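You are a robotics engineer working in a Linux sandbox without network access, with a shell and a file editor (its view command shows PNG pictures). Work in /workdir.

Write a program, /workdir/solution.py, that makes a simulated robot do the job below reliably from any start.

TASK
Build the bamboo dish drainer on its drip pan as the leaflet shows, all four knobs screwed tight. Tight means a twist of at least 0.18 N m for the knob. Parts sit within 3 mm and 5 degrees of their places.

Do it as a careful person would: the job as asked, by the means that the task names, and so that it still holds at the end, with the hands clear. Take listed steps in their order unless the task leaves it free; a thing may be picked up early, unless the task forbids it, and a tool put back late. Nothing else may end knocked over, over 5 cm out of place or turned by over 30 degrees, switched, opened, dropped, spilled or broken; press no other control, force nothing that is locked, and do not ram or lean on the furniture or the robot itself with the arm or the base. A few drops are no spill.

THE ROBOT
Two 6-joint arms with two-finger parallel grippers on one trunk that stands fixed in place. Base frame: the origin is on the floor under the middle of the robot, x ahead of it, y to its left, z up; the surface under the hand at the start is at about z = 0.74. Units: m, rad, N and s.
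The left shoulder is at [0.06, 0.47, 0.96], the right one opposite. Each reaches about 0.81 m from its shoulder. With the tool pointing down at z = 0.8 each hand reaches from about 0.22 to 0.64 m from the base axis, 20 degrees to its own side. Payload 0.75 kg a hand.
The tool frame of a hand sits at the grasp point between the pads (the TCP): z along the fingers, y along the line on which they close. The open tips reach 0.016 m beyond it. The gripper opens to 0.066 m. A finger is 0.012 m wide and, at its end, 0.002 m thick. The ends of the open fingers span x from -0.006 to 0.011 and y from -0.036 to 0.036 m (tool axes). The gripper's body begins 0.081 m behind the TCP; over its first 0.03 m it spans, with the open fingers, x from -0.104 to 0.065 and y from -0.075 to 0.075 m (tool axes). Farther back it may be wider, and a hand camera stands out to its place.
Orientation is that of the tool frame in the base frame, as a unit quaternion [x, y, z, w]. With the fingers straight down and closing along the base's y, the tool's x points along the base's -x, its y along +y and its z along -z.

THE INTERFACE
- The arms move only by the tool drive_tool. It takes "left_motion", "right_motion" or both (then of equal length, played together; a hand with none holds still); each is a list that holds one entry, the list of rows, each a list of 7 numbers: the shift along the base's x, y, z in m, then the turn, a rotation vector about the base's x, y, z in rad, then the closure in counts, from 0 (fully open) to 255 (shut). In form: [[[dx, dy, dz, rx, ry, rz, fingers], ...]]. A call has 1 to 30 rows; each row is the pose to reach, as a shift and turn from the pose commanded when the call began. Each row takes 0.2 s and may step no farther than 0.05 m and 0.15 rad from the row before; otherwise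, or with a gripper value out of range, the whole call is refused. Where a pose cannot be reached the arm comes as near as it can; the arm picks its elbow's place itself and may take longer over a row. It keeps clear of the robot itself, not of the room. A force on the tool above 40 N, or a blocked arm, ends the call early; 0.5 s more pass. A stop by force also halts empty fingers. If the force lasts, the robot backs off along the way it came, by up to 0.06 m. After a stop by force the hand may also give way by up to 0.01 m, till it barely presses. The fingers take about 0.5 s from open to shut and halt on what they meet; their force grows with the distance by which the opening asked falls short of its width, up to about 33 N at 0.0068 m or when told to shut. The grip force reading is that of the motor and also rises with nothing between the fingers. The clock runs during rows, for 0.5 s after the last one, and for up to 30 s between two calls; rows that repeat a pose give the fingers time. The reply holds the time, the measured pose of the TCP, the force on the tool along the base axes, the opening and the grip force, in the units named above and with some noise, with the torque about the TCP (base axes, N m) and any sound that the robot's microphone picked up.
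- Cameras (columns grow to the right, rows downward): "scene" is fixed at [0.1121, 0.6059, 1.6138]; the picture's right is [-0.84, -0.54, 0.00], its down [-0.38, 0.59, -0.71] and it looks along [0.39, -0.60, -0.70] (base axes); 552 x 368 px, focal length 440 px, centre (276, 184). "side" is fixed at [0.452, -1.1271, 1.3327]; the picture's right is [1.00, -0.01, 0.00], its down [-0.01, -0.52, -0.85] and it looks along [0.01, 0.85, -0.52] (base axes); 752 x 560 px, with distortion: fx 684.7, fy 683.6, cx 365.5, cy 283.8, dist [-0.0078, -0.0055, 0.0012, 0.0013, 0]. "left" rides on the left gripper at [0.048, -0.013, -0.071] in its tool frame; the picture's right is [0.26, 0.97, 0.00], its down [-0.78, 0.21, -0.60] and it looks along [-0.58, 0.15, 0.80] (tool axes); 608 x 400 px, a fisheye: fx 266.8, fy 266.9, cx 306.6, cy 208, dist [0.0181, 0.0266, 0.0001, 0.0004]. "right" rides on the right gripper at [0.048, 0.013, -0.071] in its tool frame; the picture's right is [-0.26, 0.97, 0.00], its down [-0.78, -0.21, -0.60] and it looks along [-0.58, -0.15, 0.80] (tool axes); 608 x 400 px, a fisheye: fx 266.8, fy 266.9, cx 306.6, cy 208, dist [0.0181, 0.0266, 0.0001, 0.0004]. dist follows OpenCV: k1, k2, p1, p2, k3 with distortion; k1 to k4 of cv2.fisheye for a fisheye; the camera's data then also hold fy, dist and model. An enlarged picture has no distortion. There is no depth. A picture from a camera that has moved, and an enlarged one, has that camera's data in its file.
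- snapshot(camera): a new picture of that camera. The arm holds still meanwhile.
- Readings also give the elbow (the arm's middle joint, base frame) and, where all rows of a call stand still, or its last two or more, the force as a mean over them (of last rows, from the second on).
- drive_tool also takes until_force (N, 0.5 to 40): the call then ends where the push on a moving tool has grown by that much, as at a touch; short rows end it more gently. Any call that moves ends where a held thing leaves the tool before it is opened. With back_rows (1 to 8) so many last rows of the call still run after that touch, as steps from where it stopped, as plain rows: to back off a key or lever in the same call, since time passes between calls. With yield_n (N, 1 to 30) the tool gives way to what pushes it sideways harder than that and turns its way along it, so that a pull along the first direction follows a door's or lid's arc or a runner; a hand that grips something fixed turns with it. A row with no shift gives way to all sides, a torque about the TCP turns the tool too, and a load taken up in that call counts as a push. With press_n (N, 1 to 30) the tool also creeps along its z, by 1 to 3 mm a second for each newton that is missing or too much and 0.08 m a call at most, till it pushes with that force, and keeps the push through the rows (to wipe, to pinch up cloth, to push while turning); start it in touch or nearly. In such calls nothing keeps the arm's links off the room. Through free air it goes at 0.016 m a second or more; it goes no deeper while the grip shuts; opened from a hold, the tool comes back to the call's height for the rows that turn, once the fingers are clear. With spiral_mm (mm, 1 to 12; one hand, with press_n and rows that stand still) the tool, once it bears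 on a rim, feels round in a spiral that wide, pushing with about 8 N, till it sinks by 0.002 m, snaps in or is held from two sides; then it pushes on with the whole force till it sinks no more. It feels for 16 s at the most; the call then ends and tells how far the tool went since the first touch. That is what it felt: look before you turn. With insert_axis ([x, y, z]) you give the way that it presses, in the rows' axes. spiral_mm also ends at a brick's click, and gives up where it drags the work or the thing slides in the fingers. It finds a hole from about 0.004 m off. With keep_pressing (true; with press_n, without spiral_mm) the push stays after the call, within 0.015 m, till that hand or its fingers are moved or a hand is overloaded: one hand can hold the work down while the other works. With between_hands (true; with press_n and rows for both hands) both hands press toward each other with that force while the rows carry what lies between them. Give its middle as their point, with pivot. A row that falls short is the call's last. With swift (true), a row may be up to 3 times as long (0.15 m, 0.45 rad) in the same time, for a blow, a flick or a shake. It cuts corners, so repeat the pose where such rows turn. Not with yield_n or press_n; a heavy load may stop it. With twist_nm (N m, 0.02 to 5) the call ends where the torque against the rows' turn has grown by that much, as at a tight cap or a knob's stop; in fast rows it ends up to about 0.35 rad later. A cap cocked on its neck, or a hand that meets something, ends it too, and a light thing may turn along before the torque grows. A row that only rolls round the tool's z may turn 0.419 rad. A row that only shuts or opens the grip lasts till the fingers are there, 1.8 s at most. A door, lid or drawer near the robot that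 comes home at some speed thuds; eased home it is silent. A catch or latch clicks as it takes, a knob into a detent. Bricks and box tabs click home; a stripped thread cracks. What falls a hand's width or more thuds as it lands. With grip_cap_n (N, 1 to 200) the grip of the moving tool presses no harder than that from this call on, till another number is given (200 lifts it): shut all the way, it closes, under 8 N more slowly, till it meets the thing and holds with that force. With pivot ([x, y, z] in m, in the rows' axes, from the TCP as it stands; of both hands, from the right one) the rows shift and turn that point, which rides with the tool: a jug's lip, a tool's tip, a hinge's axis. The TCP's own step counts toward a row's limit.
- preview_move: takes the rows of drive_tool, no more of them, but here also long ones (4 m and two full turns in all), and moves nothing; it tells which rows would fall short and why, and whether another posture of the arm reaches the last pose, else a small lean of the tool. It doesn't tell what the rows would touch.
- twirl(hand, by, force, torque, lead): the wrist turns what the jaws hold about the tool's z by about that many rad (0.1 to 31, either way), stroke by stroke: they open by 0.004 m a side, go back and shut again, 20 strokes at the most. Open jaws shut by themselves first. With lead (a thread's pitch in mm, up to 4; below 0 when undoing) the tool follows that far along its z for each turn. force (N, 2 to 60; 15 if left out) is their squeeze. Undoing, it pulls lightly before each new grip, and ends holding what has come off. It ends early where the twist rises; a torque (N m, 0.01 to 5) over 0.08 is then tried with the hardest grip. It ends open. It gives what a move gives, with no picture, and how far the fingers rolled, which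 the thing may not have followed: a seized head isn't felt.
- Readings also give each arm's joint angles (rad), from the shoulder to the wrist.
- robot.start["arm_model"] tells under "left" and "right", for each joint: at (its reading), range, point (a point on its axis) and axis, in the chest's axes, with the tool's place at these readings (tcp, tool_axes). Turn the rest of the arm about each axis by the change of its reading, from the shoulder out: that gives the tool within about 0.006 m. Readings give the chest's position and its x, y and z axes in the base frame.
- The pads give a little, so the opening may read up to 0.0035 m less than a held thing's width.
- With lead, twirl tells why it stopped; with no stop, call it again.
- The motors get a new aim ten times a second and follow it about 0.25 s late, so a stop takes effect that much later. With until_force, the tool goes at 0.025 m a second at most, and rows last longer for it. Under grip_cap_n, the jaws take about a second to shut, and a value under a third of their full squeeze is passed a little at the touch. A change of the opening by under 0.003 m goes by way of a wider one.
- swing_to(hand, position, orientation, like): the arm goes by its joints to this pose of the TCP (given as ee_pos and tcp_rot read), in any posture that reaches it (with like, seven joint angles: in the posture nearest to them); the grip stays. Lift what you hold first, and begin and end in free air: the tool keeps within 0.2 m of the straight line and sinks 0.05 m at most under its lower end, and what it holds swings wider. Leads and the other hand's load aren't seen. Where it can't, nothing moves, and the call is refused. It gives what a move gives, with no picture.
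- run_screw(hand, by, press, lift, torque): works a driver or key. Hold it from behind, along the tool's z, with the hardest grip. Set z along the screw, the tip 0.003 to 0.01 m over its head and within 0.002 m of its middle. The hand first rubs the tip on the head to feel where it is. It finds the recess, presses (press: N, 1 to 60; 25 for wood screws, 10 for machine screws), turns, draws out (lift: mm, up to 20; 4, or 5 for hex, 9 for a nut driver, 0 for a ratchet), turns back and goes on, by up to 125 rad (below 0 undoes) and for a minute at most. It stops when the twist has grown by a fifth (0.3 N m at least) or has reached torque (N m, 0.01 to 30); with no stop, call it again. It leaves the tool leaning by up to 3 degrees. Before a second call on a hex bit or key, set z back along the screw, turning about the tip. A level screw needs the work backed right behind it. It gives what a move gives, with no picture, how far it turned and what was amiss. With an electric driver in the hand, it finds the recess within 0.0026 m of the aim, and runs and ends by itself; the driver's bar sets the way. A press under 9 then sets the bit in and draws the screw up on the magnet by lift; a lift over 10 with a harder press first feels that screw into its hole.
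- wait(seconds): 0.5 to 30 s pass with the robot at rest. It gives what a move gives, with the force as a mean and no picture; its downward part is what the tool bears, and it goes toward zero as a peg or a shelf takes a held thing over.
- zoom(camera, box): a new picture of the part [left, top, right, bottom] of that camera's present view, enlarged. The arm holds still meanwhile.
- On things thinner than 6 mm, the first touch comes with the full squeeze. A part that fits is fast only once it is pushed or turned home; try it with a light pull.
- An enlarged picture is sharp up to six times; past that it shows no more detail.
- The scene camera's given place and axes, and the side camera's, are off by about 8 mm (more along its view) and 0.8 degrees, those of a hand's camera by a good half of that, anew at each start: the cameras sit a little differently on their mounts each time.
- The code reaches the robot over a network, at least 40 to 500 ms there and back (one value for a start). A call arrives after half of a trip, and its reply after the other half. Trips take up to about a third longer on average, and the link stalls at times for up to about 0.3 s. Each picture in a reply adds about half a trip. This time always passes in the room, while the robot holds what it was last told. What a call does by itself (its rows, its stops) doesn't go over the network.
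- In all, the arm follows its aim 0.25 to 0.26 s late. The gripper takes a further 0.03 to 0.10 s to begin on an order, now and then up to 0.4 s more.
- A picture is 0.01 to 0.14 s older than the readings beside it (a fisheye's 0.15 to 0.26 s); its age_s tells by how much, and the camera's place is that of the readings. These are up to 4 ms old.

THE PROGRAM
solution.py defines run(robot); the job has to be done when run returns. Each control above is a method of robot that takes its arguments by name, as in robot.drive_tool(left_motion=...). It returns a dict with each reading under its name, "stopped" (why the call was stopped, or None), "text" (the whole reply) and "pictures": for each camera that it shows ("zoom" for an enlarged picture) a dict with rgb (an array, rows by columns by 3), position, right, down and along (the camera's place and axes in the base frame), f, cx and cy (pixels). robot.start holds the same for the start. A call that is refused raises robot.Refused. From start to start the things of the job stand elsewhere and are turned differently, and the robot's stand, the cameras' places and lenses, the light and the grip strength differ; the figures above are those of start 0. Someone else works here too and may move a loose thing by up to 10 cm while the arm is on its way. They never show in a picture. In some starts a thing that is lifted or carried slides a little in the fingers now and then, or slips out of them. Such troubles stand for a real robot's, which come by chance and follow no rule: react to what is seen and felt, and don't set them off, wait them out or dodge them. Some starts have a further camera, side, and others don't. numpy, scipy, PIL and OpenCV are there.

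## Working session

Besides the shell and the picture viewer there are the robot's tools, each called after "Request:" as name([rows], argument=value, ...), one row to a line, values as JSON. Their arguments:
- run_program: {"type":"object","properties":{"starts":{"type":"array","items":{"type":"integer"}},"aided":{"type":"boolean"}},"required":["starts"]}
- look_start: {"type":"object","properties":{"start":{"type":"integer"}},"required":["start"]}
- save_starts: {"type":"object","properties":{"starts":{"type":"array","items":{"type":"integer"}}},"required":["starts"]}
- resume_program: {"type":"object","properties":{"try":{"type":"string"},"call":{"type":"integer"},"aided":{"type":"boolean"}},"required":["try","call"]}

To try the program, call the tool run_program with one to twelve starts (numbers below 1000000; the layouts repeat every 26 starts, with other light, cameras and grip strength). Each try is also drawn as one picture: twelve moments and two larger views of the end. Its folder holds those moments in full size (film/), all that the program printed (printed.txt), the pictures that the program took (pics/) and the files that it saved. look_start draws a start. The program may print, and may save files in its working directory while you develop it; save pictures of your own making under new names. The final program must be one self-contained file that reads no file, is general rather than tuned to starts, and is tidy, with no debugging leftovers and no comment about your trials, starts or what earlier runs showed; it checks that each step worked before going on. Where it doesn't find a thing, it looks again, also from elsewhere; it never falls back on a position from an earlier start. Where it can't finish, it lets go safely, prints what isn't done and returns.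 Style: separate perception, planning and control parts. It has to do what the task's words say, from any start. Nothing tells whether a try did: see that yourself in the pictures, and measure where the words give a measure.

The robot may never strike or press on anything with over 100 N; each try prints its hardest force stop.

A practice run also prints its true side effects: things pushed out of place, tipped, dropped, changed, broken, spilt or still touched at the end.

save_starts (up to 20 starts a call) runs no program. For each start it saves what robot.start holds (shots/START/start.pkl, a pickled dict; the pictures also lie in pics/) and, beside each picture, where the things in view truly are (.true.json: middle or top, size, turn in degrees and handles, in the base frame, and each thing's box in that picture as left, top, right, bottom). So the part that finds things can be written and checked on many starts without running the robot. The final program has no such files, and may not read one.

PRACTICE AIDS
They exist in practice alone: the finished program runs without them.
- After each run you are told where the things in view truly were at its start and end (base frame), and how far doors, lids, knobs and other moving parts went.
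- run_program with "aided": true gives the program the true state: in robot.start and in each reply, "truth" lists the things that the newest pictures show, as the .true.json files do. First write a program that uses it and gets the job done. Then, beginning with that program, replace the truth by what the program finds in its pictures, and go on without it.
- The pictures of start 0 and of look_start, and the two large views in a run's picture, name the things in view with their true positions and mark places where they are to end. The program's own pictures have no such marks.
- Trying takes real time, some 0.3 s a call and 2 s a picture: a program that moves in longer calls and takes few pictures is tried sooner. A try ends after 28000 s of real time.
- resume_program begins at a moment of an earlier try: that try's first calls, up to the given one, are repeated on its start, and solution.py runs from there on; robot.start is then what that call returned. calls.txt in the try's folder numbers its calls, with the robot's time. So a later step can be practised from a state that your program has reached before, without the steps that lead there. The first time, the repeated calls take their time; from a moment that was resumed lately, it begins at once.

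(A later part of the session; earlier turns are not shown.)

```bash
cd /workdir && sed -n 330,690p src/d_perception.py
```

```text
        return [part for part in self.parts if part.root() is root and part.local is not None]

    def solids(self, without=()):
        frames = {part: part.pose() for part in self.located() if part not in without}
        return [(solid, frame) for part, frame in frames.items() for solid in part.kind.solids]

    def save(self):
        return (self.covariance.copy(), [linkage.errors.copy() for linkage in self.linkages],
                [(part.parent, part.local, part.seat) for part in self.parts])

    def restore(self, saved):
        self.covariance = saved[0].copy()
        for linkage, errors in zip(self.linkages, saved[1]):
            linkage.errors = errors.copy()
        for part, state in zip(self.parts, saved[2]):
            part.parent, part.local, part.seat = state

    def put(self, part, parent, frame, spread, about=None):
        """Takes a part to be at this pose in the base frame, give or take the spread."""
        part.parent, part.seat = parent, None
        part.local = frame if parent is None else inverse(parent.pose()) @ frame
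        self.covariance[part.slots, :] = self.covariance[:, part.slots] = 0
        self.loosen(part, spread, about)

    def loosen(self, part, spread, about=None):
        """Allows that a part has moved by the spread: a twist in the frame about, or in base axes."""
        about = shift(part.middle()) if about is None else about
        carry = adjoint(inverse(part.pose()) @ about) * spread
        self.covariance[np.ix_(part.slots, part.slots)] += carry @ carry.T

    def lose(self, part):
        part.parent = part.local = part.seat = None

    def doubt(self, part, points, other=None):
        """The greatest standard deviation of a part's points, relative to another thing or the table."""
        size = len(self.covariance)
        twists = part.twists(size) - (0 if other is None else other.twists(size))
        moves = [adjoint(shift(-point))[:3] @ twists for point in transform(part.pose(), points)]
        return max(np.sqrt(np.linalg.eigvalsh(move @ self.covariance @ move.T)[-1]) for move in moves)

    def relative_twists(self, outline, play_slots, size):
        """How each part of an outline moves against the camera with each unknown."""
        view = outline.view
        camera = view.linkage.twists(size, view.joints)
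        camera[:, play_slots] = adjoint(view.linkage.pose(view.joints))
        camera[:, view.linkage.slots[12:]] = adjoint(view.pose())
        return [part.twists(size) - camera for part, _ in outline.groups]

    def correct(self, step, views, play_slots):
        for linkage in self.linkages:
            linkage.errors = linkage.errors + step[linkage.slots]
        for part in self.located():
            part.local = part.local @ small_pose(step[part.slots])
        for view, slots in zip(views, play_slots):
            view.play = view.play + step[slots]

    def fit(self, views, parts, reaches=(40, 8), offset=None):
        """Fits the estimate to the edges in the views and returns each part's evidence.

        Each round looks for edges as far off as the estimate is in doubt, within its reach in
        pixels. The offset is how far the estimate already lies from the prior's mean.
        """
        known = len(self.covariance)
        size = known + 6 * len(views)
        play_slots = np.arange(known, size).reshape(-1, 6)
        prior = np.diag(np.r_[np.zeros(known), np.tile(View.PLAY ** 2, len(views))])
        prior[:known, :known] = self.covariance
        total = np.r_[np.zeros(known) if offset is None else offset, np.zeros(size - known)]
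        for view in views:
            view.play = np.zeros(6)
        for limit in reaches:
            scenery = self.solids()
            batches = []
            for view, slots in zip(views, play_slots):
                outline = Outline(view, parts, scenery)
                if not outline.groups:
                    continue
                twists = self.relative_twists(outline, slots, size)
                reach = np.zeros(len(outline.rows))
                for (_, group), twist in zip(outline.groups, twists):
                    levers = outline.levers[group]
                    reach[group] = 3 * np.sqrt(abs((levers @ (twist @ prior @ twist.T) * levers).sum(1)))
                reach = np.minimum(reach + 4 * outline.noise() + 1, limit)
                outline.search(reach)
                batches.append((outline, twists, reach))
            for narrowing in (1.0, 0.6, 0.35, 0.2, 0.1, 0.05) if limit > 8 else (0.5, 0.25, 0.1):
                information, pull = np.zeros((size, size)), np.zeros(size)
                for outline, twists, reach in batches:
                    noise = outline.noise()
                    offsets, weights = outline.residuals(np.maximum(narrowing * reach, 2 * noise))
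                    blocks = []
                    for (_, group), twist in zip(outline.groups, twists):
                        levers = outline.levers[group]
                        weighted = levers.T * weights[group] / noise[group] ** 2 / (1 + len(group) / 40)
                        blocks.append(weighted @ levers @ twist)
                        pull += twist.T @ (weighted @ offsets[group])
                    information += np.vstack(twists).T @ np.vstack(blocks)
                system = np.eye(size) + prior @ information
                step = np.linalg.solve(system, prior @ pull - total)
                total += step
                self.correct(step, views, play_slots)
                for outline, _, _ in batches:
                    outline.locate()
        posterior = np.linalg.solve(system, prior)[:known, :known]
        self.covariance = (posterior + posterior.T) / 2
        outlines = [outline for outline, _, _ in batches]
        for outline in outlines:
            outline.residuals(2 * outline.noise())
        TRACE("fit", outlines)
        return {part: weigh_evidence(part, outlines) for part in parts}

    def observe(self, views, parts=None, **options):
        """Like fit, but a part that the views don't bear out has no say in the estimate."""
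        parts = self.located() if parts is None else parts
        saved = self.save()
        evidence = self.fit(views, parts, **options)
        sound = [part for part in parts if evidence[part].share >= 0.4 or not evidence[part].points]
        if len(sound) < len(parts):
            self.restore(saved)
            evidence.update(self.fit(views, sound, **options))
        return evidence


# ======================================================================================
# Perception: finding parts
# ======================================================================================

class Chart:
    """What the views show just above the table, as seen from above: a share for each material."""

    CELL = 0.002
    LOW, HIGH = np.array([0.0, -1.1]), np.array([1.1, 0.9])
    SHAPE = tuple(((HIGH - LOW) / CELL).round().astype(int).tolist())

    def __init__(self, views, masked=(), height=0.008):
        xs, ys = (np.float32(low + self.CELL * np.arange(count)) for low, count in zip(self.LOW, self.SHAPE))
        sums = np.zeros((len(xs) * len(ys), len(MATERIALS)), np.float32)
        for view in views:
            camera = view.pose()
            lens = np.array([[view.focal, 0, view.centre[0]], [0, view.focal, view.centre[1]], Z])
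            corner = np.r_[self.LOW, TABLE + height] - camera[:3, 3]
            warp = lens @ camera[:3, :3].T @ np.stack([Y * self.CELL, X * self.CELL, corner], 1)
            colours, free = (cv2.warpPerspective(image, warp, self.SHAPE[::-1], flags=cv2.WARP_INVERSE_MAP | 1)
                             for image in (view.colours, self.unmasked(view, camera, [*masked, *view.robot_solids()])))
            dx, dy = xs[:, None] - camera[0, 3], ys - camera[1, 3]
            steep = corner[2] ** 2 / (dx ** 2 + dy ** 2 + corner[2] ** 2)
            ahead = dx * camera[0, 2] + dy * camera[1, 2] + corner[2] * camera[2, 2] > 0
            cells = np.flatnonzero((free > 0) & ahead & (steep > 0.25))
            fits = likeness(colours.reshape(-1, 3)[cells]) ** 3 + 1e-30
            fits[:, MATERIALS.index("hole")] = 0
            fits *= (steep.ravel()[cells] ** 2 / fits.sum(1))[:, None]
            fits[:, ROBOT] = 0
            sums[cells] += fits
        self.seen = sums.sum(1) > 0.04
        self.shares = sums / np.maximum(sums.sum(1), 0.04)[:, None]

    @classmethod
    def cells(cls, points):
        """The rows and the columns under these points."""
        return tuple(np.clip(((points[..., k] - cls.LOW[k]) / cls.CELL + 0.5).astype(int), 0, cls.SHAPE[k] - 1)
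                     for k in (0, 1))

    @classmethod
    def cells_under(cls, corners):
        """The rows and the columns under the convex hull of these points."""
        rows, columns = cls.cells(corners)
        mask = np.zeros((np.ptp(rows) + 1, np.ptp(columns) + 1), np.uint8)
        cv2.fillConvexPoly(mask, cv2.convexHull(np.int32(np.c_[columns - columns.min(), rows - rows.min()])), 1)
        return tuple(np.nonzero(mask) + np.array([[rows.min()], [columns.min()]]))

    @staticmethod
    def unmasked(view, camera, masked):
        free = np.ones(view.size[::-1], np.uint8)
        for solid, frame in masked:
            points = np.linspace(solid.edges[:, 0], solid.edges[:, 1], 12 if solid.material == "robot" else 2)
            pixels, depth = view.project(transform(frame, points), camera)
            if (depth > 0.01).sum() > 2:
                cv2.fillConvexPoly(free, cv2.convexHull(pixels[depth > 0.01].round().astype(np.int32)), 0)
        return cv2.erode(free, np.ones((3, 3)))

    def layer(self, materials, unseen):
        shares = self.shares[:, [MATERIALS.index(material) for material in materials]].sum(1)
        return np.where(self.seen, shares, np.float32(unseen)).reshape(self.SHAPE)

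    @classmethod
    def stencil(cls, kind, rest):
        """Cells, from a lying part's middle, that it covers and that lie just around it."""
        mask = np.zeros((200, 200), np.uint8)
        for solid in kind.solids:
            cells = transform(rest, solid.corners)[:, 1::-1] / cls.CELL + 100
            cv2.fillConvexPoly(mask, cv2.convexHull(cells.round().astype(np.int32)), 1)
        inner = cv2.erode(mask, np.ones((3, 3))) > cv2.erode(mask, np.ones((15, 15)))
        ring = cv2.dilate(mask, np.ones((11, 11))) > cv2.dilate(mask, np.ones((7, 7)))
        cells = [np.argwhere(area) - 100 for area in (inner, ring)]
        return [np.random.default_rng(0).permutation(area)[:80] for area in cells]

    def candidates(self, kind, rest, materials, count, least):
        """The likeliest (score, pose) pairs of a part that lies in this rest."""
        layer = self.layer(materials, 0.3)
        inner, ring = self.stencil(kind, rest)
        margin = int(length(ring).max()) + 3
        core = min(int((kind.high - kind.low)[:2].min() / self.CELL / 2), 25)
        seeds = np.argwhere(cv2.blur(layer, (core, core))[margin:-margin:2, margin:-margin:2] > 0.5) * 2 + margin
        if not len(seeds):
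            return []
        yaws = np.linspace(0, 2 * np.pi, 2 * margin, endpoint=False)
        flat, stride = layer.ravel(), np.array([self.SHAPE[1], 1])
        turns = turn(Z, yaws)[:, :2, :2].transpose(0, 2, 1)
        inner, ring = ((cells @ turns).round().astype(int) @ stride for cells in (inner, ring))
        starts = seeds @ stride
        rough = sum(flat[starts[:, None] + inner[:, k]] - flat[starts[:, None] + ring[:, k]] for k in range(10))
        seed, yaw = np.unravel_index(np.argsort(-rough, axis=None)[:8000], rough.shape)
        scores = (flat[starts[seed, None] + inner[yaw]].mean(1) - flat[starts[seed, None] + ring[yaw]].mean(1))
        places = self.LOW + seeds[seed] * self.CELL
        extent = abs(transform(rest, kind.corners)[:, :2]).max(0) + 0.008
        found = []
        while len(found) < count and scores.max() > least:
            best = scores.argmax()
            frame = flat_pose(*places[best], yaws[yaw[best]])
            found.append((scores[best], frame))
            scores[(abs((places - places[best]) @ frame[:2, :2]) < extent).all(1)] = 0
        return found


def rail_kind(frame, views):
    """Which of the two rails has its peg holes where the views are darker."""
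    lightness = np.zeros(2)
    for view in views:
        for index, holes in enumerate((LONG_PEG_HOLES, SHORT_PEG_HOLES)):
            pixels, _ = view.project(transform(frame, [np.array([x, 0, RAIL_TOP]) * MM for x in holes]), view.pose())
            colours = sample(view.colours, pixels[None])[0]
            shown = view.contains(pixels) & (likeness(colours).argmax(1) != ROBOT)
            lightness[index] += (colours[shown, 0] - 65).sum()
    return RAILS[lightness.argmin()]


def try_pose(scene, part, frame, views):
    """How well the views bear out a part near this pose, and the pose that fits them best."""
    saved = scene.save()
    scene.put(part, None, frame, lying(0.004, 0.04))
    evidence = scene.fit(views, scene.group(part), (10, 4))
    frame = part.pose()
    plausible = evidence[part].confirms and (part.kind not in RAILS or rail_kind(frame, views) is part.kind)
    scene.restore(saved)
    return np.mean([item.share for item in evidence.values() if item.points >= 12]) if plausible else 0.0, frame


def best_views(views, point, count):
    """The views that show a point from most nearly above."""
    rated = []
    for view in views:
        camera = view.pose()
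        pixel, depth = view.project(point, camera)
        ray = (point - camera[:3, 3])[None]
        if depth > 0 and view.contains(pixel) and cast(view.robot_solids(), camera[:3, 3], ray)[0][0] > 1:
            rated.append((unit(ray)[0, 2], view))
    return [view for _, view in sorted(rated, key=lambda item: item[0])[:count]]


def find_parts(scene, views, parts, least=0.55):
    """Looks in the views for those of the parts whose place is unknown, and returns the ones found."""
    missing = [part for part in parts if part.local is None]
    if not missing:
        return []
    chart = Chart(views, scene.solids())
    leads = []
    for kind in dict.fromkeys(part.kind for part in missing):
        count = sum(part.kind is kind for part in missing) + 2
        materials = {"block": ("block", "bamboo"), "rail": ("rail", "knob", "block"), "knob": ("rail", "knob")}.get(
            kind.material, (kind.material,))
        rest = kind.rests[0]
        leads += [(score, kind, rest, frame) for score, frame in chart.candidates(kind, rest, materials, count, least)]
    found = []
    for _, kind, rest, frame in sorted(leads, key=lambda lead: (lead[1] is KNOB, -lead[0])):
        part = next((part for part in missing if part.kind is kind and part.local is None), None)
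        middle = transform(frame @ rest, kind.middle)
        if part is None or cast(scene.solids(), middle + Z, -Z[None])[0][0] < 1:
            continue
        witnesses = best_views(views, middle, 2)
        spins = (0, np.pi) if kind in (FRAME, BLOCK) else (0,)
        trials = [try_pose(scene, part, frame @ turn(Z, spin) @ rest, witnesses) for spin in spins]
        score, frame = max(trials, key=lambda trial: trial[0])
        TRACE("lead", kind.name, _, middle, [trial[0] for trial in trials])
        if score > 0.6:
            scene.put(part, None, frame, lying(0.02, 0.1))
            found.append(part)
    return found and found + find_parts(scene, views, missing, least)


def map_alone(scene, views):
    """Learns one arm's errors from its own views, one by one; returns the kinds and places it saw."""
    for view in views:
        for part, evidence in scene.observe([view], reaches=(24, 10, 5)).items():
            if evidence.refutes and part.parent is None:
                scene.lose(part)
        if find_parts(scene, [view], scene.parts):
            scene.observe([view], reaches=(10, 5))
    loose = [part for part in scene.located() if part.parent is None]
    seen = [(part.kind, complex(*part.middle()[:2])) for part in loose]
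    for part in loose:
        scene.lose(part)
    return seen


def calibrate(scene, views):
    """Learns the arms' errors and finds the parts, from views of both hands; tells whether that worked.

    Each hand first makes a map of its own, since the two disagree by centimetres until their
    errors are known. The maps are laid over each other, then all views are fitted together.
    """
    first, second = (map_alone(scene, [view for view in views if view.linkage is linkage])
                     for linkage in scene.linkages)
    pairs = np.array([(a, b) for kind, a in first for other, b in second if kind is other and abs(a - b) < 0.09])
    if len(pairs) < 3:
        return False
    gaps = pairs[:, 0] - pairs[:, 1]
    agree = abs(gaps - gaps[:, None]) < 0.012
    pairs = pairs[agree[agree.sum(1).argmax()]]
    means = pairs.mean(0)
    yaw = np.angle(((pairs[:, 0] - means[0]) * np.conj(pairs[:, 1] - means[1])).sum() + 1e-3)
    linkage = scene.linkages[1]
    shoulder = complex(*linkage.base()[:2, 3])
    move = means[0] + (shoulder - means[1]) * np.exp(1j * yaw) - shoulder
    linkage.errors[[0, 6, 7]] += yaw, move.real, move.imag
    find_parts(scene, views, scene.parts)
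    scene.start_afresh()
    offset = np.zeros(len(scene.covariance))
    for linkage in scene.linkages:
        offset[linkage.slots] = linkage.errors
    evidence = scene.observe(views, reaches=(14, 8, 4), offset=offset)
    late = find_parts(scene, views, scene.parts)
    if late:
        evidence.update(scene.observe(views, late, reaches=(8, 4)))
    TRACE("calibrated", evidence)
    return len(evidence) > 10 and np.mean([item.share for item in evidence.values()]) > 0.7


def map_surroundings(scene, views):
    """Finds the table's edges, and marks the leaflet behind the pan and the robot's own stand as things to avoid."""
    layer = Chart(views, height=0).layer(("table",), 0)
    taken = np.zeros_like(layer)
    for part in scene.located():
        taken[Chart.cells_under(transform(part.pose(), part.kind.bounds))] = 1
    layer = np.maximum(layer, taken)
    row, column = Chart.cells(scene.pan.middle())

    def run_of_table(profile):
        return np.argmax(np.r_[profile, 0] < 0.3)

    near = row - run_of_table(layer[row::-1, max(column - 200, 0):column + 200].mean(1))
    across = layer[near:row].mean(0)
    right, left = column - run_of_table(across[column::-1]), column + run_of_table(across[column:])
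    far = transform(scene.pan.pose(), PAN.corners)[:, 0].max() + 0.01
    scene.table = Chart.LOW + np.array([(near, right), (row, left)]) * Chart.CELL
    scene.table[1, 0] = far
    leaflet = Solid(box((0, 300), (-300, 300), (0,)) + box((200, 300), (-300, 300), (330,)), "steel")
    stand = Solid(box((-100, 170), (-620, 620), (0, 100)), "robot")
    scene.fixtures = [(leaflet, shift([far, scene.pan.middle()[1], TABLE])), (stand, shift(TABLE * Z))]
```

```bash
cd /workdir && cat src/e_space.py src/g_control.py
```

```text
# ======================================================================================
# Planning: room to move
# ======================================================================================

FINGER_CLOUD, HAND_CLOUD = cloud([FINGER], 0.007), cloud(HAND, 0.018)


def hand_cloud(gap):
    finger = FINGER_CLOUD + Y * gap / 2
    return np.vstack([finger, finger * (1, -1, 1), HAND_CLOUD])


class Relief:
    """The height of the table and of what stands on it, with a narrow and with a wide margin."""

    def __init__(self, solids):
        heights = np.full(Chart.SHAPE, TABLE, np.float32)
        for solid, frame in solids:
            rows, columns = Chart.cells_under(transform(frame, solid.corners))
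            normals = solid.planes[:, :3] @ frame[:3, :3].T
            roofs = np.c_[normals, solid.planes[:, 3] - normals @ frame[:3, 3]][normals[:, 2] > 0.2]
            places = Chart.LOW + np.c_[rows, columns] * Chart.CELL
            tops = (-(places @ roofs[:, :2].T + roofs[:, 3]) / roofs[:, 2]).min(1)
            heights[rows, columns] = np.maximum(heights[rows, columns], tops)
        self.layers = np.stack([cv2.dilate(heights, np.ones((3, 3))), cv2.dilate(heights, np.ones((11, 11))) + 0.006])

    def clearance(self, points, wide):
        """How high the lowest of the points is above the relief; wide tells which margin holds for each."""
        return (points[..., 2] - self.layers[(wide, *Chart.cells(points))]).min(-1)


def hand_balls(gap):
    """Centres and radii of balls that cover the hand."""
    fingers = [(2, side * (gap / MM / 2 + y), z, radius) for side in (-1, 1)
               for y, z, radius in ((2, 10, 7), (6, -4, 13), (10, -22, 20), (13, -50, 28))]
    balls = np.array(fingers + [(0, -55, -85, 32), (0, 0, -85, 32), (0, 55, -85, 32), (42, 0, -85, 33), (-95, 0, -116, 40),
                                (-55, 0, -116, 40), (-5, 0, -125, 45), (-5, 0, -175, 45)]) * MM
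    return balls[:, :3], balls[:, 3]


class Space:
    """Tells where an arm, with its load, has room: above the relief and away from the other arm."""

    def __init__(self, scene, linkage):
        self.linkage = linkage
        self.loads = {each: np.zeros((0, 3)) for each in scene.linkages}
        carried = [part for part in scene.parts if part.parent in scene.linkages]
        self.loads.update({part.parent: transform(part.local, part.kind.cloud) for part in carried})
        self.relief = Relief(scene.solids(carried) + scene.fixtures)
        other = scene.other(linkage)
        self.other_balls = self.balls(other, other.joints[None])

    def balls(self, linkage, postures):
        frames = linkage.frames(postures)
        (centres, radii), load = hand_balls(linkage.gap), self.loads[linkage][::5]
        forearm = np.linspace(frames[:, 2, :3, 3], frames[:, 3, :3, 3], 7, axis=1)
        return (np.concatenate([transform(frames[:, -1], np.vstack([centres, load])), forearm], 1),
                np.r_[radii, [0.003] * len(load), [0.05] * 7])

    def clearance(self, postures):
        points = np.vstack([hand_cloud(self.linkage.gap), self.loads[self.linkage]])
        above = self.relief.clearance(transform(self.linkage.pose(postures), points), 1)
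        (centres, radii), (other_centres, other_radii) = self.balls(self.linkage, postures), self.other_balls
        apart = (cdist(centres.reshape(-1, 3), other_centres[0]) - other_radii).min(1).reshape(len(postures), -1)
        return np.minimum(above, (apart - radii).min(1))

    def path(self, goal):
        """The lowest clear path of postures from where the arm is to the goal, or None."""
        start = self.linkage.joints
        for rise in sorted(itertools.product((0, 0.08, 0.18, 0.32, 0.5), repeat=2), key=sum):
            corners = [start] + [np.clip(joints + angle * np.array([0, -1, 0, 0, 0.7, 0]), JOINT_LOW, JOINT_HIGH)
                                 for joints, angle in zip((start, goal), rise) if angle] + [goal]
            path = np.vstack([start] + [
                np.linspace(a, b, int((abs(a - b) / (0.03, 0.03, 0.04, 0.08, 0.08, 0.1)).max()) + 2)[1:]
                for a, b in itertools.pairwise(corners)])
            places, room = self.linkage.pose(path)[:, :3, 3], self.clearance(path)
            wanted = np.minimum(*(room[end] + length(places - places[end]) / 4 for end in (0, -1)))
            if room[-1] > -0.005 and (room > np.minimum(wanted - 0.003, 0.02)).all():
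                return path[1:]
        return None


# ======================================================================================
# Planning: where to look from
# ======================================================================================

LENS_FOCAL, LENS_CENTRE, LENS_SIZE = 270.0, np.array([305.0, 204.0]), np.array([608, 400])


def lens_pixels(cameras, points):
    """Roughly where points show in a hand camera's fisheye picture."""
    local = transform(inverse(cameras), points)
    angles = np.arctan2(length(local[..., :2]), local[..., 2])
    return LENS_CENTRE + LENS_FOCAL * angles[..., None] * unit(local[..., :2])


def outlooks(linkage, count=20000):
    """A stock of postures in which the hand is over the table."""
    postures = np.random.default_rng(0).uniform((-0.6, -0.7, 0.55, -1.5, 0.35, -2.8), (1.35, 1.1, 2.4, 1.5, 2.0, 2.8), (count, 6))
    postures[:, 0] *= -linkage.side
    tools = linkage.pose(postures)
    return postures[(abs(tools[:, 2, 3] - TABLE - 0.24) < 0.16) & (tools[:, 0, 3] > 0.24) & (tools[:, 2, 2] < -0.1)]


def visible(linkage, postures, points, solids):
    """The camera's places in these postures, and which of the points it sees from each."""
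    tools = linkage.pose(postures)
    cameras = tools @ linkage.mount()
    eyes, lens = cameras[:, :3, 3], linkage.mount()[:3, 3]
    shown = length((lens_pixels(cameras, points) - LENS_CENTRE) / (240, 175)) < 1
    fingers = [(solid, inverse(linkage.pose()) @ frame) for solid, frame in linkage.solids(None, linkage.gap, True)]
    shown[shown] = cast(fingers, lens, transform(inverse(tools), points)[shown] - lens)[0] > 1
    for point, column in zip(points, shown.T):
        column[column.copy()] = cast(solids, point, eyes[column] - point)[0] > 1
    return eyes, shown


def viewpoints(space, postures, points, solids, earlier=()):
    """Clear postures, best first, for locating the points, given the camera places of earlier looks."""
    def information(eyes):
        rays = points - np.reshape(eyes, (-1, 1, 3))
        across = np.eye(3) - unit(rays)[..., None] * unit(rays)[..., None, :]
        return across / np.maximum(length(rays), 0.17)[..., None, None] ** 2

    linkage = space.linkage
    postures = np.vstack([linkage.joints, postures])
    eyes, shown = visible(linkage, postures, points, solids)
    shown &= unit(eyes[:, None] - points)[..., 2] > 0.35
    total = information(eyes) * shown[..., None, None] + information(earlier).sum(0) + 1.5 * np.eye(3)
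    doubt = np.sqrt(np.diagonal(np.linalg.inv(total), axis1=2, axis2=3) @ (1, 1, 0.5)).mean(1)
    cost = np.log(doubt) + 0.04 * abs(postures - linkage.joints).max(1)
    for index in np.argsort(cost)[:300]:
        if shown[index].any() and space.clearance(postures[index, None])[0] > 0.035:
            yield postures[index]
# ======================================================================================
# Control
# ======================================================================================

class Setback(Exception):
    """A step went wrong in a way that a new look and a new attempt may mend."""


class Arm:
    """Moves one arm to true poses, allowing for its sag and for the friction in its joints.

    A joint stays put until its aim is LAG beyond where it would come to rest without friction.
    """

    COMPLIANCE = np.array([10, 2.45, 2.4, 13, 8, 45]) * 1e-3
    LAG = np.array([2.5, 11, 6, 3, 3, 2]) * 1e-3
    MASSES = ((1, UPPER_ARM / 2, 0.8), (2, FOREARM * Z / 2, 0.73), (6, np.array([-0.015, 0, -0.11]), 0.8))

    def __init__(self, rig, linkage):
        self.rig, self.linkage, self.name = rig, linkage, linkage.name
        self.slack = np.zeros(6)
        self.closure = 0
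        self.force = np.zeros(3)

    def take_readings(self, reply):
        tool = pose(Rotation.from_quat(reply[self.name + "_tcp_rot"]).as_matrix(), reply[self.name + "_ee_pos"])
        joints = self.linkage.read_joints(tool)
        self.slack = np.clip(self.slack + self.linkage.joints - joints, -self.LAG, self.LAG)
        self.linkage.joints, self.linkage.gap = joints, reply[self.name + "_finger_gap"]
        self.force = np.array(reply[self.name + "_force"])

    def sag(self, joints):
        frames = self.linkage.frames(joints)
        torques = np.zeros(6)
        for link, centre, mass in self.MASSES:
            moments = np.cross(transform(frames[link], centre) - frames[:6, :3, 3], -9.81 * mass * Z)
            torques += (moments * Linkage.axes(frames)).sum(1) * (np.arange(6) <= link)
        return self.COMPLIANCE * torques

    def aim(self):
        """The joint angles that the motors are aiming at, as far as the readings tell."""
        return self.linkage.joints - self.sag(self.linkage.joints) + self.slack

    def drive(self, aims, pace=1.0, **options):
        """Sends the motors' aim through these joint angles, in rows as long as the pace allows."""
        def span(a, b):
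            step = difference(a, b)
            return max(length(step[:3]) / 0.045, length(step[3:]) / 0.14)

        aim, before = self.aim(), self.linkage.joints
        corners = [self.linkage.read_pose(joints) for joints in (aim, *aims)]
        marks = np.cumsum([0] + [span(a, b) + 1e-6 for a, b in itertools.pairwise(corners)])
        places = np.interp(np.linspace(0, marks[-1], int(marks[-1] / pace) + 2), marks, np.arange(len(marks)))
        tools = [displaced(corners[int(k)], k % 1 * difference(corners[int(k) + 1], corners[int(k)]))
                 for k in places[:-1]] + [corners[-1]]
        for first in range(0, len(tools) - 1, 30):
            reply = self.send([difference(tool, tools[first]) for tool in tools[first + 1:first + 31]], **options)
            if reply["stopped"]:
                self.slack = np.zeros(6)
                raise Setback(f"the {self.name} arm was stopped: {reply['stopped']}")
        moved = self.linkage.joints - before
        way = np.sign(aims[-1] - (aim, *aims)[-2])
        return way, moved, aims[-1] + self.sag(self.linkage.joints) - self.linkage.joints

    def steer(self, aims, pace=1.0):
        way, moved, slack = self.drive(aims, pace)
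        sliding = (len(aims) > 1) | (moved * way > 0.004)
        self.slack = np.where(sliding, way * self.LAG, np.clip(slack, -self.LAG, self.LAG))

    def send(self, steps, **options):
        rows = [[*map(float, step), self.closure] for step in steps]
        return self.rig.call("drive_tool", **{self.name + "_motion": [rows]}, **options)

    def follow(self, path, pace=1.0):
        """Moves the joints along a path of postures."""
        aims, slack = [], self.slack
        for before, joints in itertools.pairwise([self.linkage.joints, *path]):
            slack = np.clip(slack + 6 * (joints - before), -self.LAG, self.LAG)
            aims.append(joints - self.sag(joints) + slack)
        self.drive(aims, pace)
        self.slack = slack
        TRACE("follow", self, path[-1])

    def glide(self, goal, pace=0.5):
        """Moves the tool in a straight line."""
        start = self.linkage.pose()
        step = difference(goal, start)
        count = int(length(step[:3]) / 0.015 + length(step[3:]) / 0.1) + 1
        self.follow([self.linkage.solve(displaced(start, step * (k + 1) / count)) for k in range(count)], pace)

    def nudge(self, wanted, point, pace=0.25):
        """Moves a point that rides on the tool by a small way. The aim is only shifted, since it turns in coarse steps."""
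        linkage = self.linkage
        jacobian = linkage.jacobian(linkage.joints)
        to_joints = np.linalg.inv(jacobian)[:, :3]
        to_point = adjoint(shift(linkage.pose()[:3, 3] - point))[:3] @ jacobian
        step = np.zeros(3)
        for _ in range(40):
            slack = self.slack + to_joints @ step
            step += 0.6 * (wanted - to_point @ (slack - np.clip(slack, -self.LAG, self.LAG)))
        self.steer([linkage.read_joints(shift(step) @ linkage.read_pose(self.aim()))], pace)

    def settle(self, goal, tolerance=0.001):
        for _ in range(5):
            error = difference(goal, self.linkage.pose())
            TRACE("settle", self, error)
            if length(error[3:]) > 0.03:
                self.glide(goal)
            elif length(error[:3] * (1, 1, 0.7)) > tolerance:
                self.nudge(error[:3], goal[:3, 3])
            else:
                return

    def grip(self, gap, **options):
        self.closure = int(np.clip(255 * (1 - gap / 0.0655), 0, 255))
        self.send([np.zeros(6)], **options)


class Rig:
    """The robot: its two arms and their cameras."""

    def __init__(self, robot):
        self.robot = robot
        start = robot.start
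        self.arms = [Arm(self, Linkage(name, np.add(start["chest position"], start["arm_model"][name]["point"][1])))
                     for name in ("right", "left")]
        for arm in self.arms:
            arm.take_readings(start)
            arm.slack = np.zeros(6)

    def other(self, arm):
        return self.arms[arm is self.arms[0]]

    def call(self, control, **arguments):
        try:
            reply = getattr(self.robot, control)(**arguments)
        except self.robot.Refused as refusal:
            raise Setback(f"the robot refused a move: {refusal}") from refusal
        if control != "zoom":
            for arm in self.arms:
                arm.take_readings(reply)
        TRACE("call", control, arguments, reply)
        return reply

    def picture(self, arm, window):
        reply = self.call("zoom", camera=arm.name, box=[int(edge) for edge in window])
        view = View(reply["pictures"]["zoom"], arm.linkage, self.other(arm).linkage)
        return view


class Workshop:
    """Joins the robot to the scene: moves that keep clear of things, and looks that update the scene."""

    PARKED = np.array([-0.2, -0.35, 1.95, 0.0, 1.4, 0.0])
    SURVEY = np.array([
        (0.06, 0.12, 1.76, 0.18, 0.67, 2.6), (0.42, 0.22, 1.97, 1.1, 0.35, 1.45), (0.75, 0.0, 1.9, 0.62, 0.81, 1.4),
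        (-0.64, 0.13, 1.83, 0.72, 1.03, 1.0), (0.45, 0.32, 1.51, 0.59, 1.12, 0.7), (0.34, 0.32, 1.29, 0.2, 1.58, 0.0),
        (-0.53, 0.05, 1.98, 0.35, 1.43, -1.2), (0.58, -0.24, 2.45, -0.48, 0.43, -2.2)])
    WIDE = (110, 10, 500, 390)

    def __init__(self, robot):
        self.rig = Rig(robot)
        self.arms = self.rig.arms
        self.scene = Scene([arm.linkage for arm in self.arms])
        self.outlooks = {arm: outlooks(arm.linkage) for arm in self.arms}
        self.table_rgb = {}
        self.fixtures = []

    @staticmethod
    def mirrored(arm, posture):
        return posture * np.where((1, 0, 0, 1, 0, 1), -arm.linkage.side, 1)

    def held(self, arm):
        return next((part for part in self.scene.parts if part.parent is arm.linkage), None)

    def space(self, arm, without=()):
        carried = [self.held(each) for each in self.arms]
        relief = Relief(self.scene.solids([*without, *carried]) + self.fixtures)
        return Space(arm.linkage, relief, self.rig.other(arm).linkage, self.held(arm))

    def travel(self, arm, posture, pace=1.0, insist=True):
        path = self.space(arm).path(posture)
        if path is None and insist:
            self.park(self.rig.other(arm), False)
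            path = self.space(arm).path(posture)
        if path is None:
            raise Setback(f"the {arm.name} arm has no clear path")
        arm.follow(path, pace)

    def park(self, arm, insist=True):
        self.travel(arm, np.r_[self.mirrored(arm, self.PARKED)[:5], arm.linkage.joints[5]], insist=insist)

    def survey(self):
        views = []
        for arm in self.arms:
            self.park(self.rig.other(arm))
            own = []
            for posture in self.mirrored(arm, self.SURVEY):
                self.travel(arm, np.minimum(posture, (0.15, 9, 9, 9, 9, 9)) if arm.linkage.side > 0 else posture)
                own.append(self.rig.picture(arm, self.WIDE))
            self.table_rgb[arm] = table_colour(own)
            for view in own:
                view.balance(self.table_rgb[arm])
            views += own
        return views

    def picture(self, arm, points, margin=14):
        """A view enlarged to what the camera sees of the points."""
        pixels = np.clip(lens_pixels(arm.linkage.pose() @ arm.linkage.mount(), points), (50, 0), (558, 400))
        low, high = pixels.min(0) - margin, pixels.max(0) + margin
        middle, half = (low + high) / 2, np.maximum((high - low) / 2, 50)
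        view = self.rig.picture(arm, np.clip([middle - half, middle + half], 0, LENS_SIZE).ravel())
        view.balance(self.table_rgb[arm])
        return view

    def go_and_see(self, arm, points, parts, earlier=()):
        """Brings the camera to where it sees the points, which lie on the parts, best."""
        other = self.rig.other(arm).linkage
        solids = other.solids(other.joints, other.gap) + self.scene.solids(parts)
        space = self.space(arm)
        for posture in itertools.islice(viewpoints(space, self.outlooks[arm], points, solids, earlier), 8):
            if np.array_equal(posture, arm.linkage.joints):
                return
            path = space.path(posture)
            if path is not None:
                return arm.follow(path)
```

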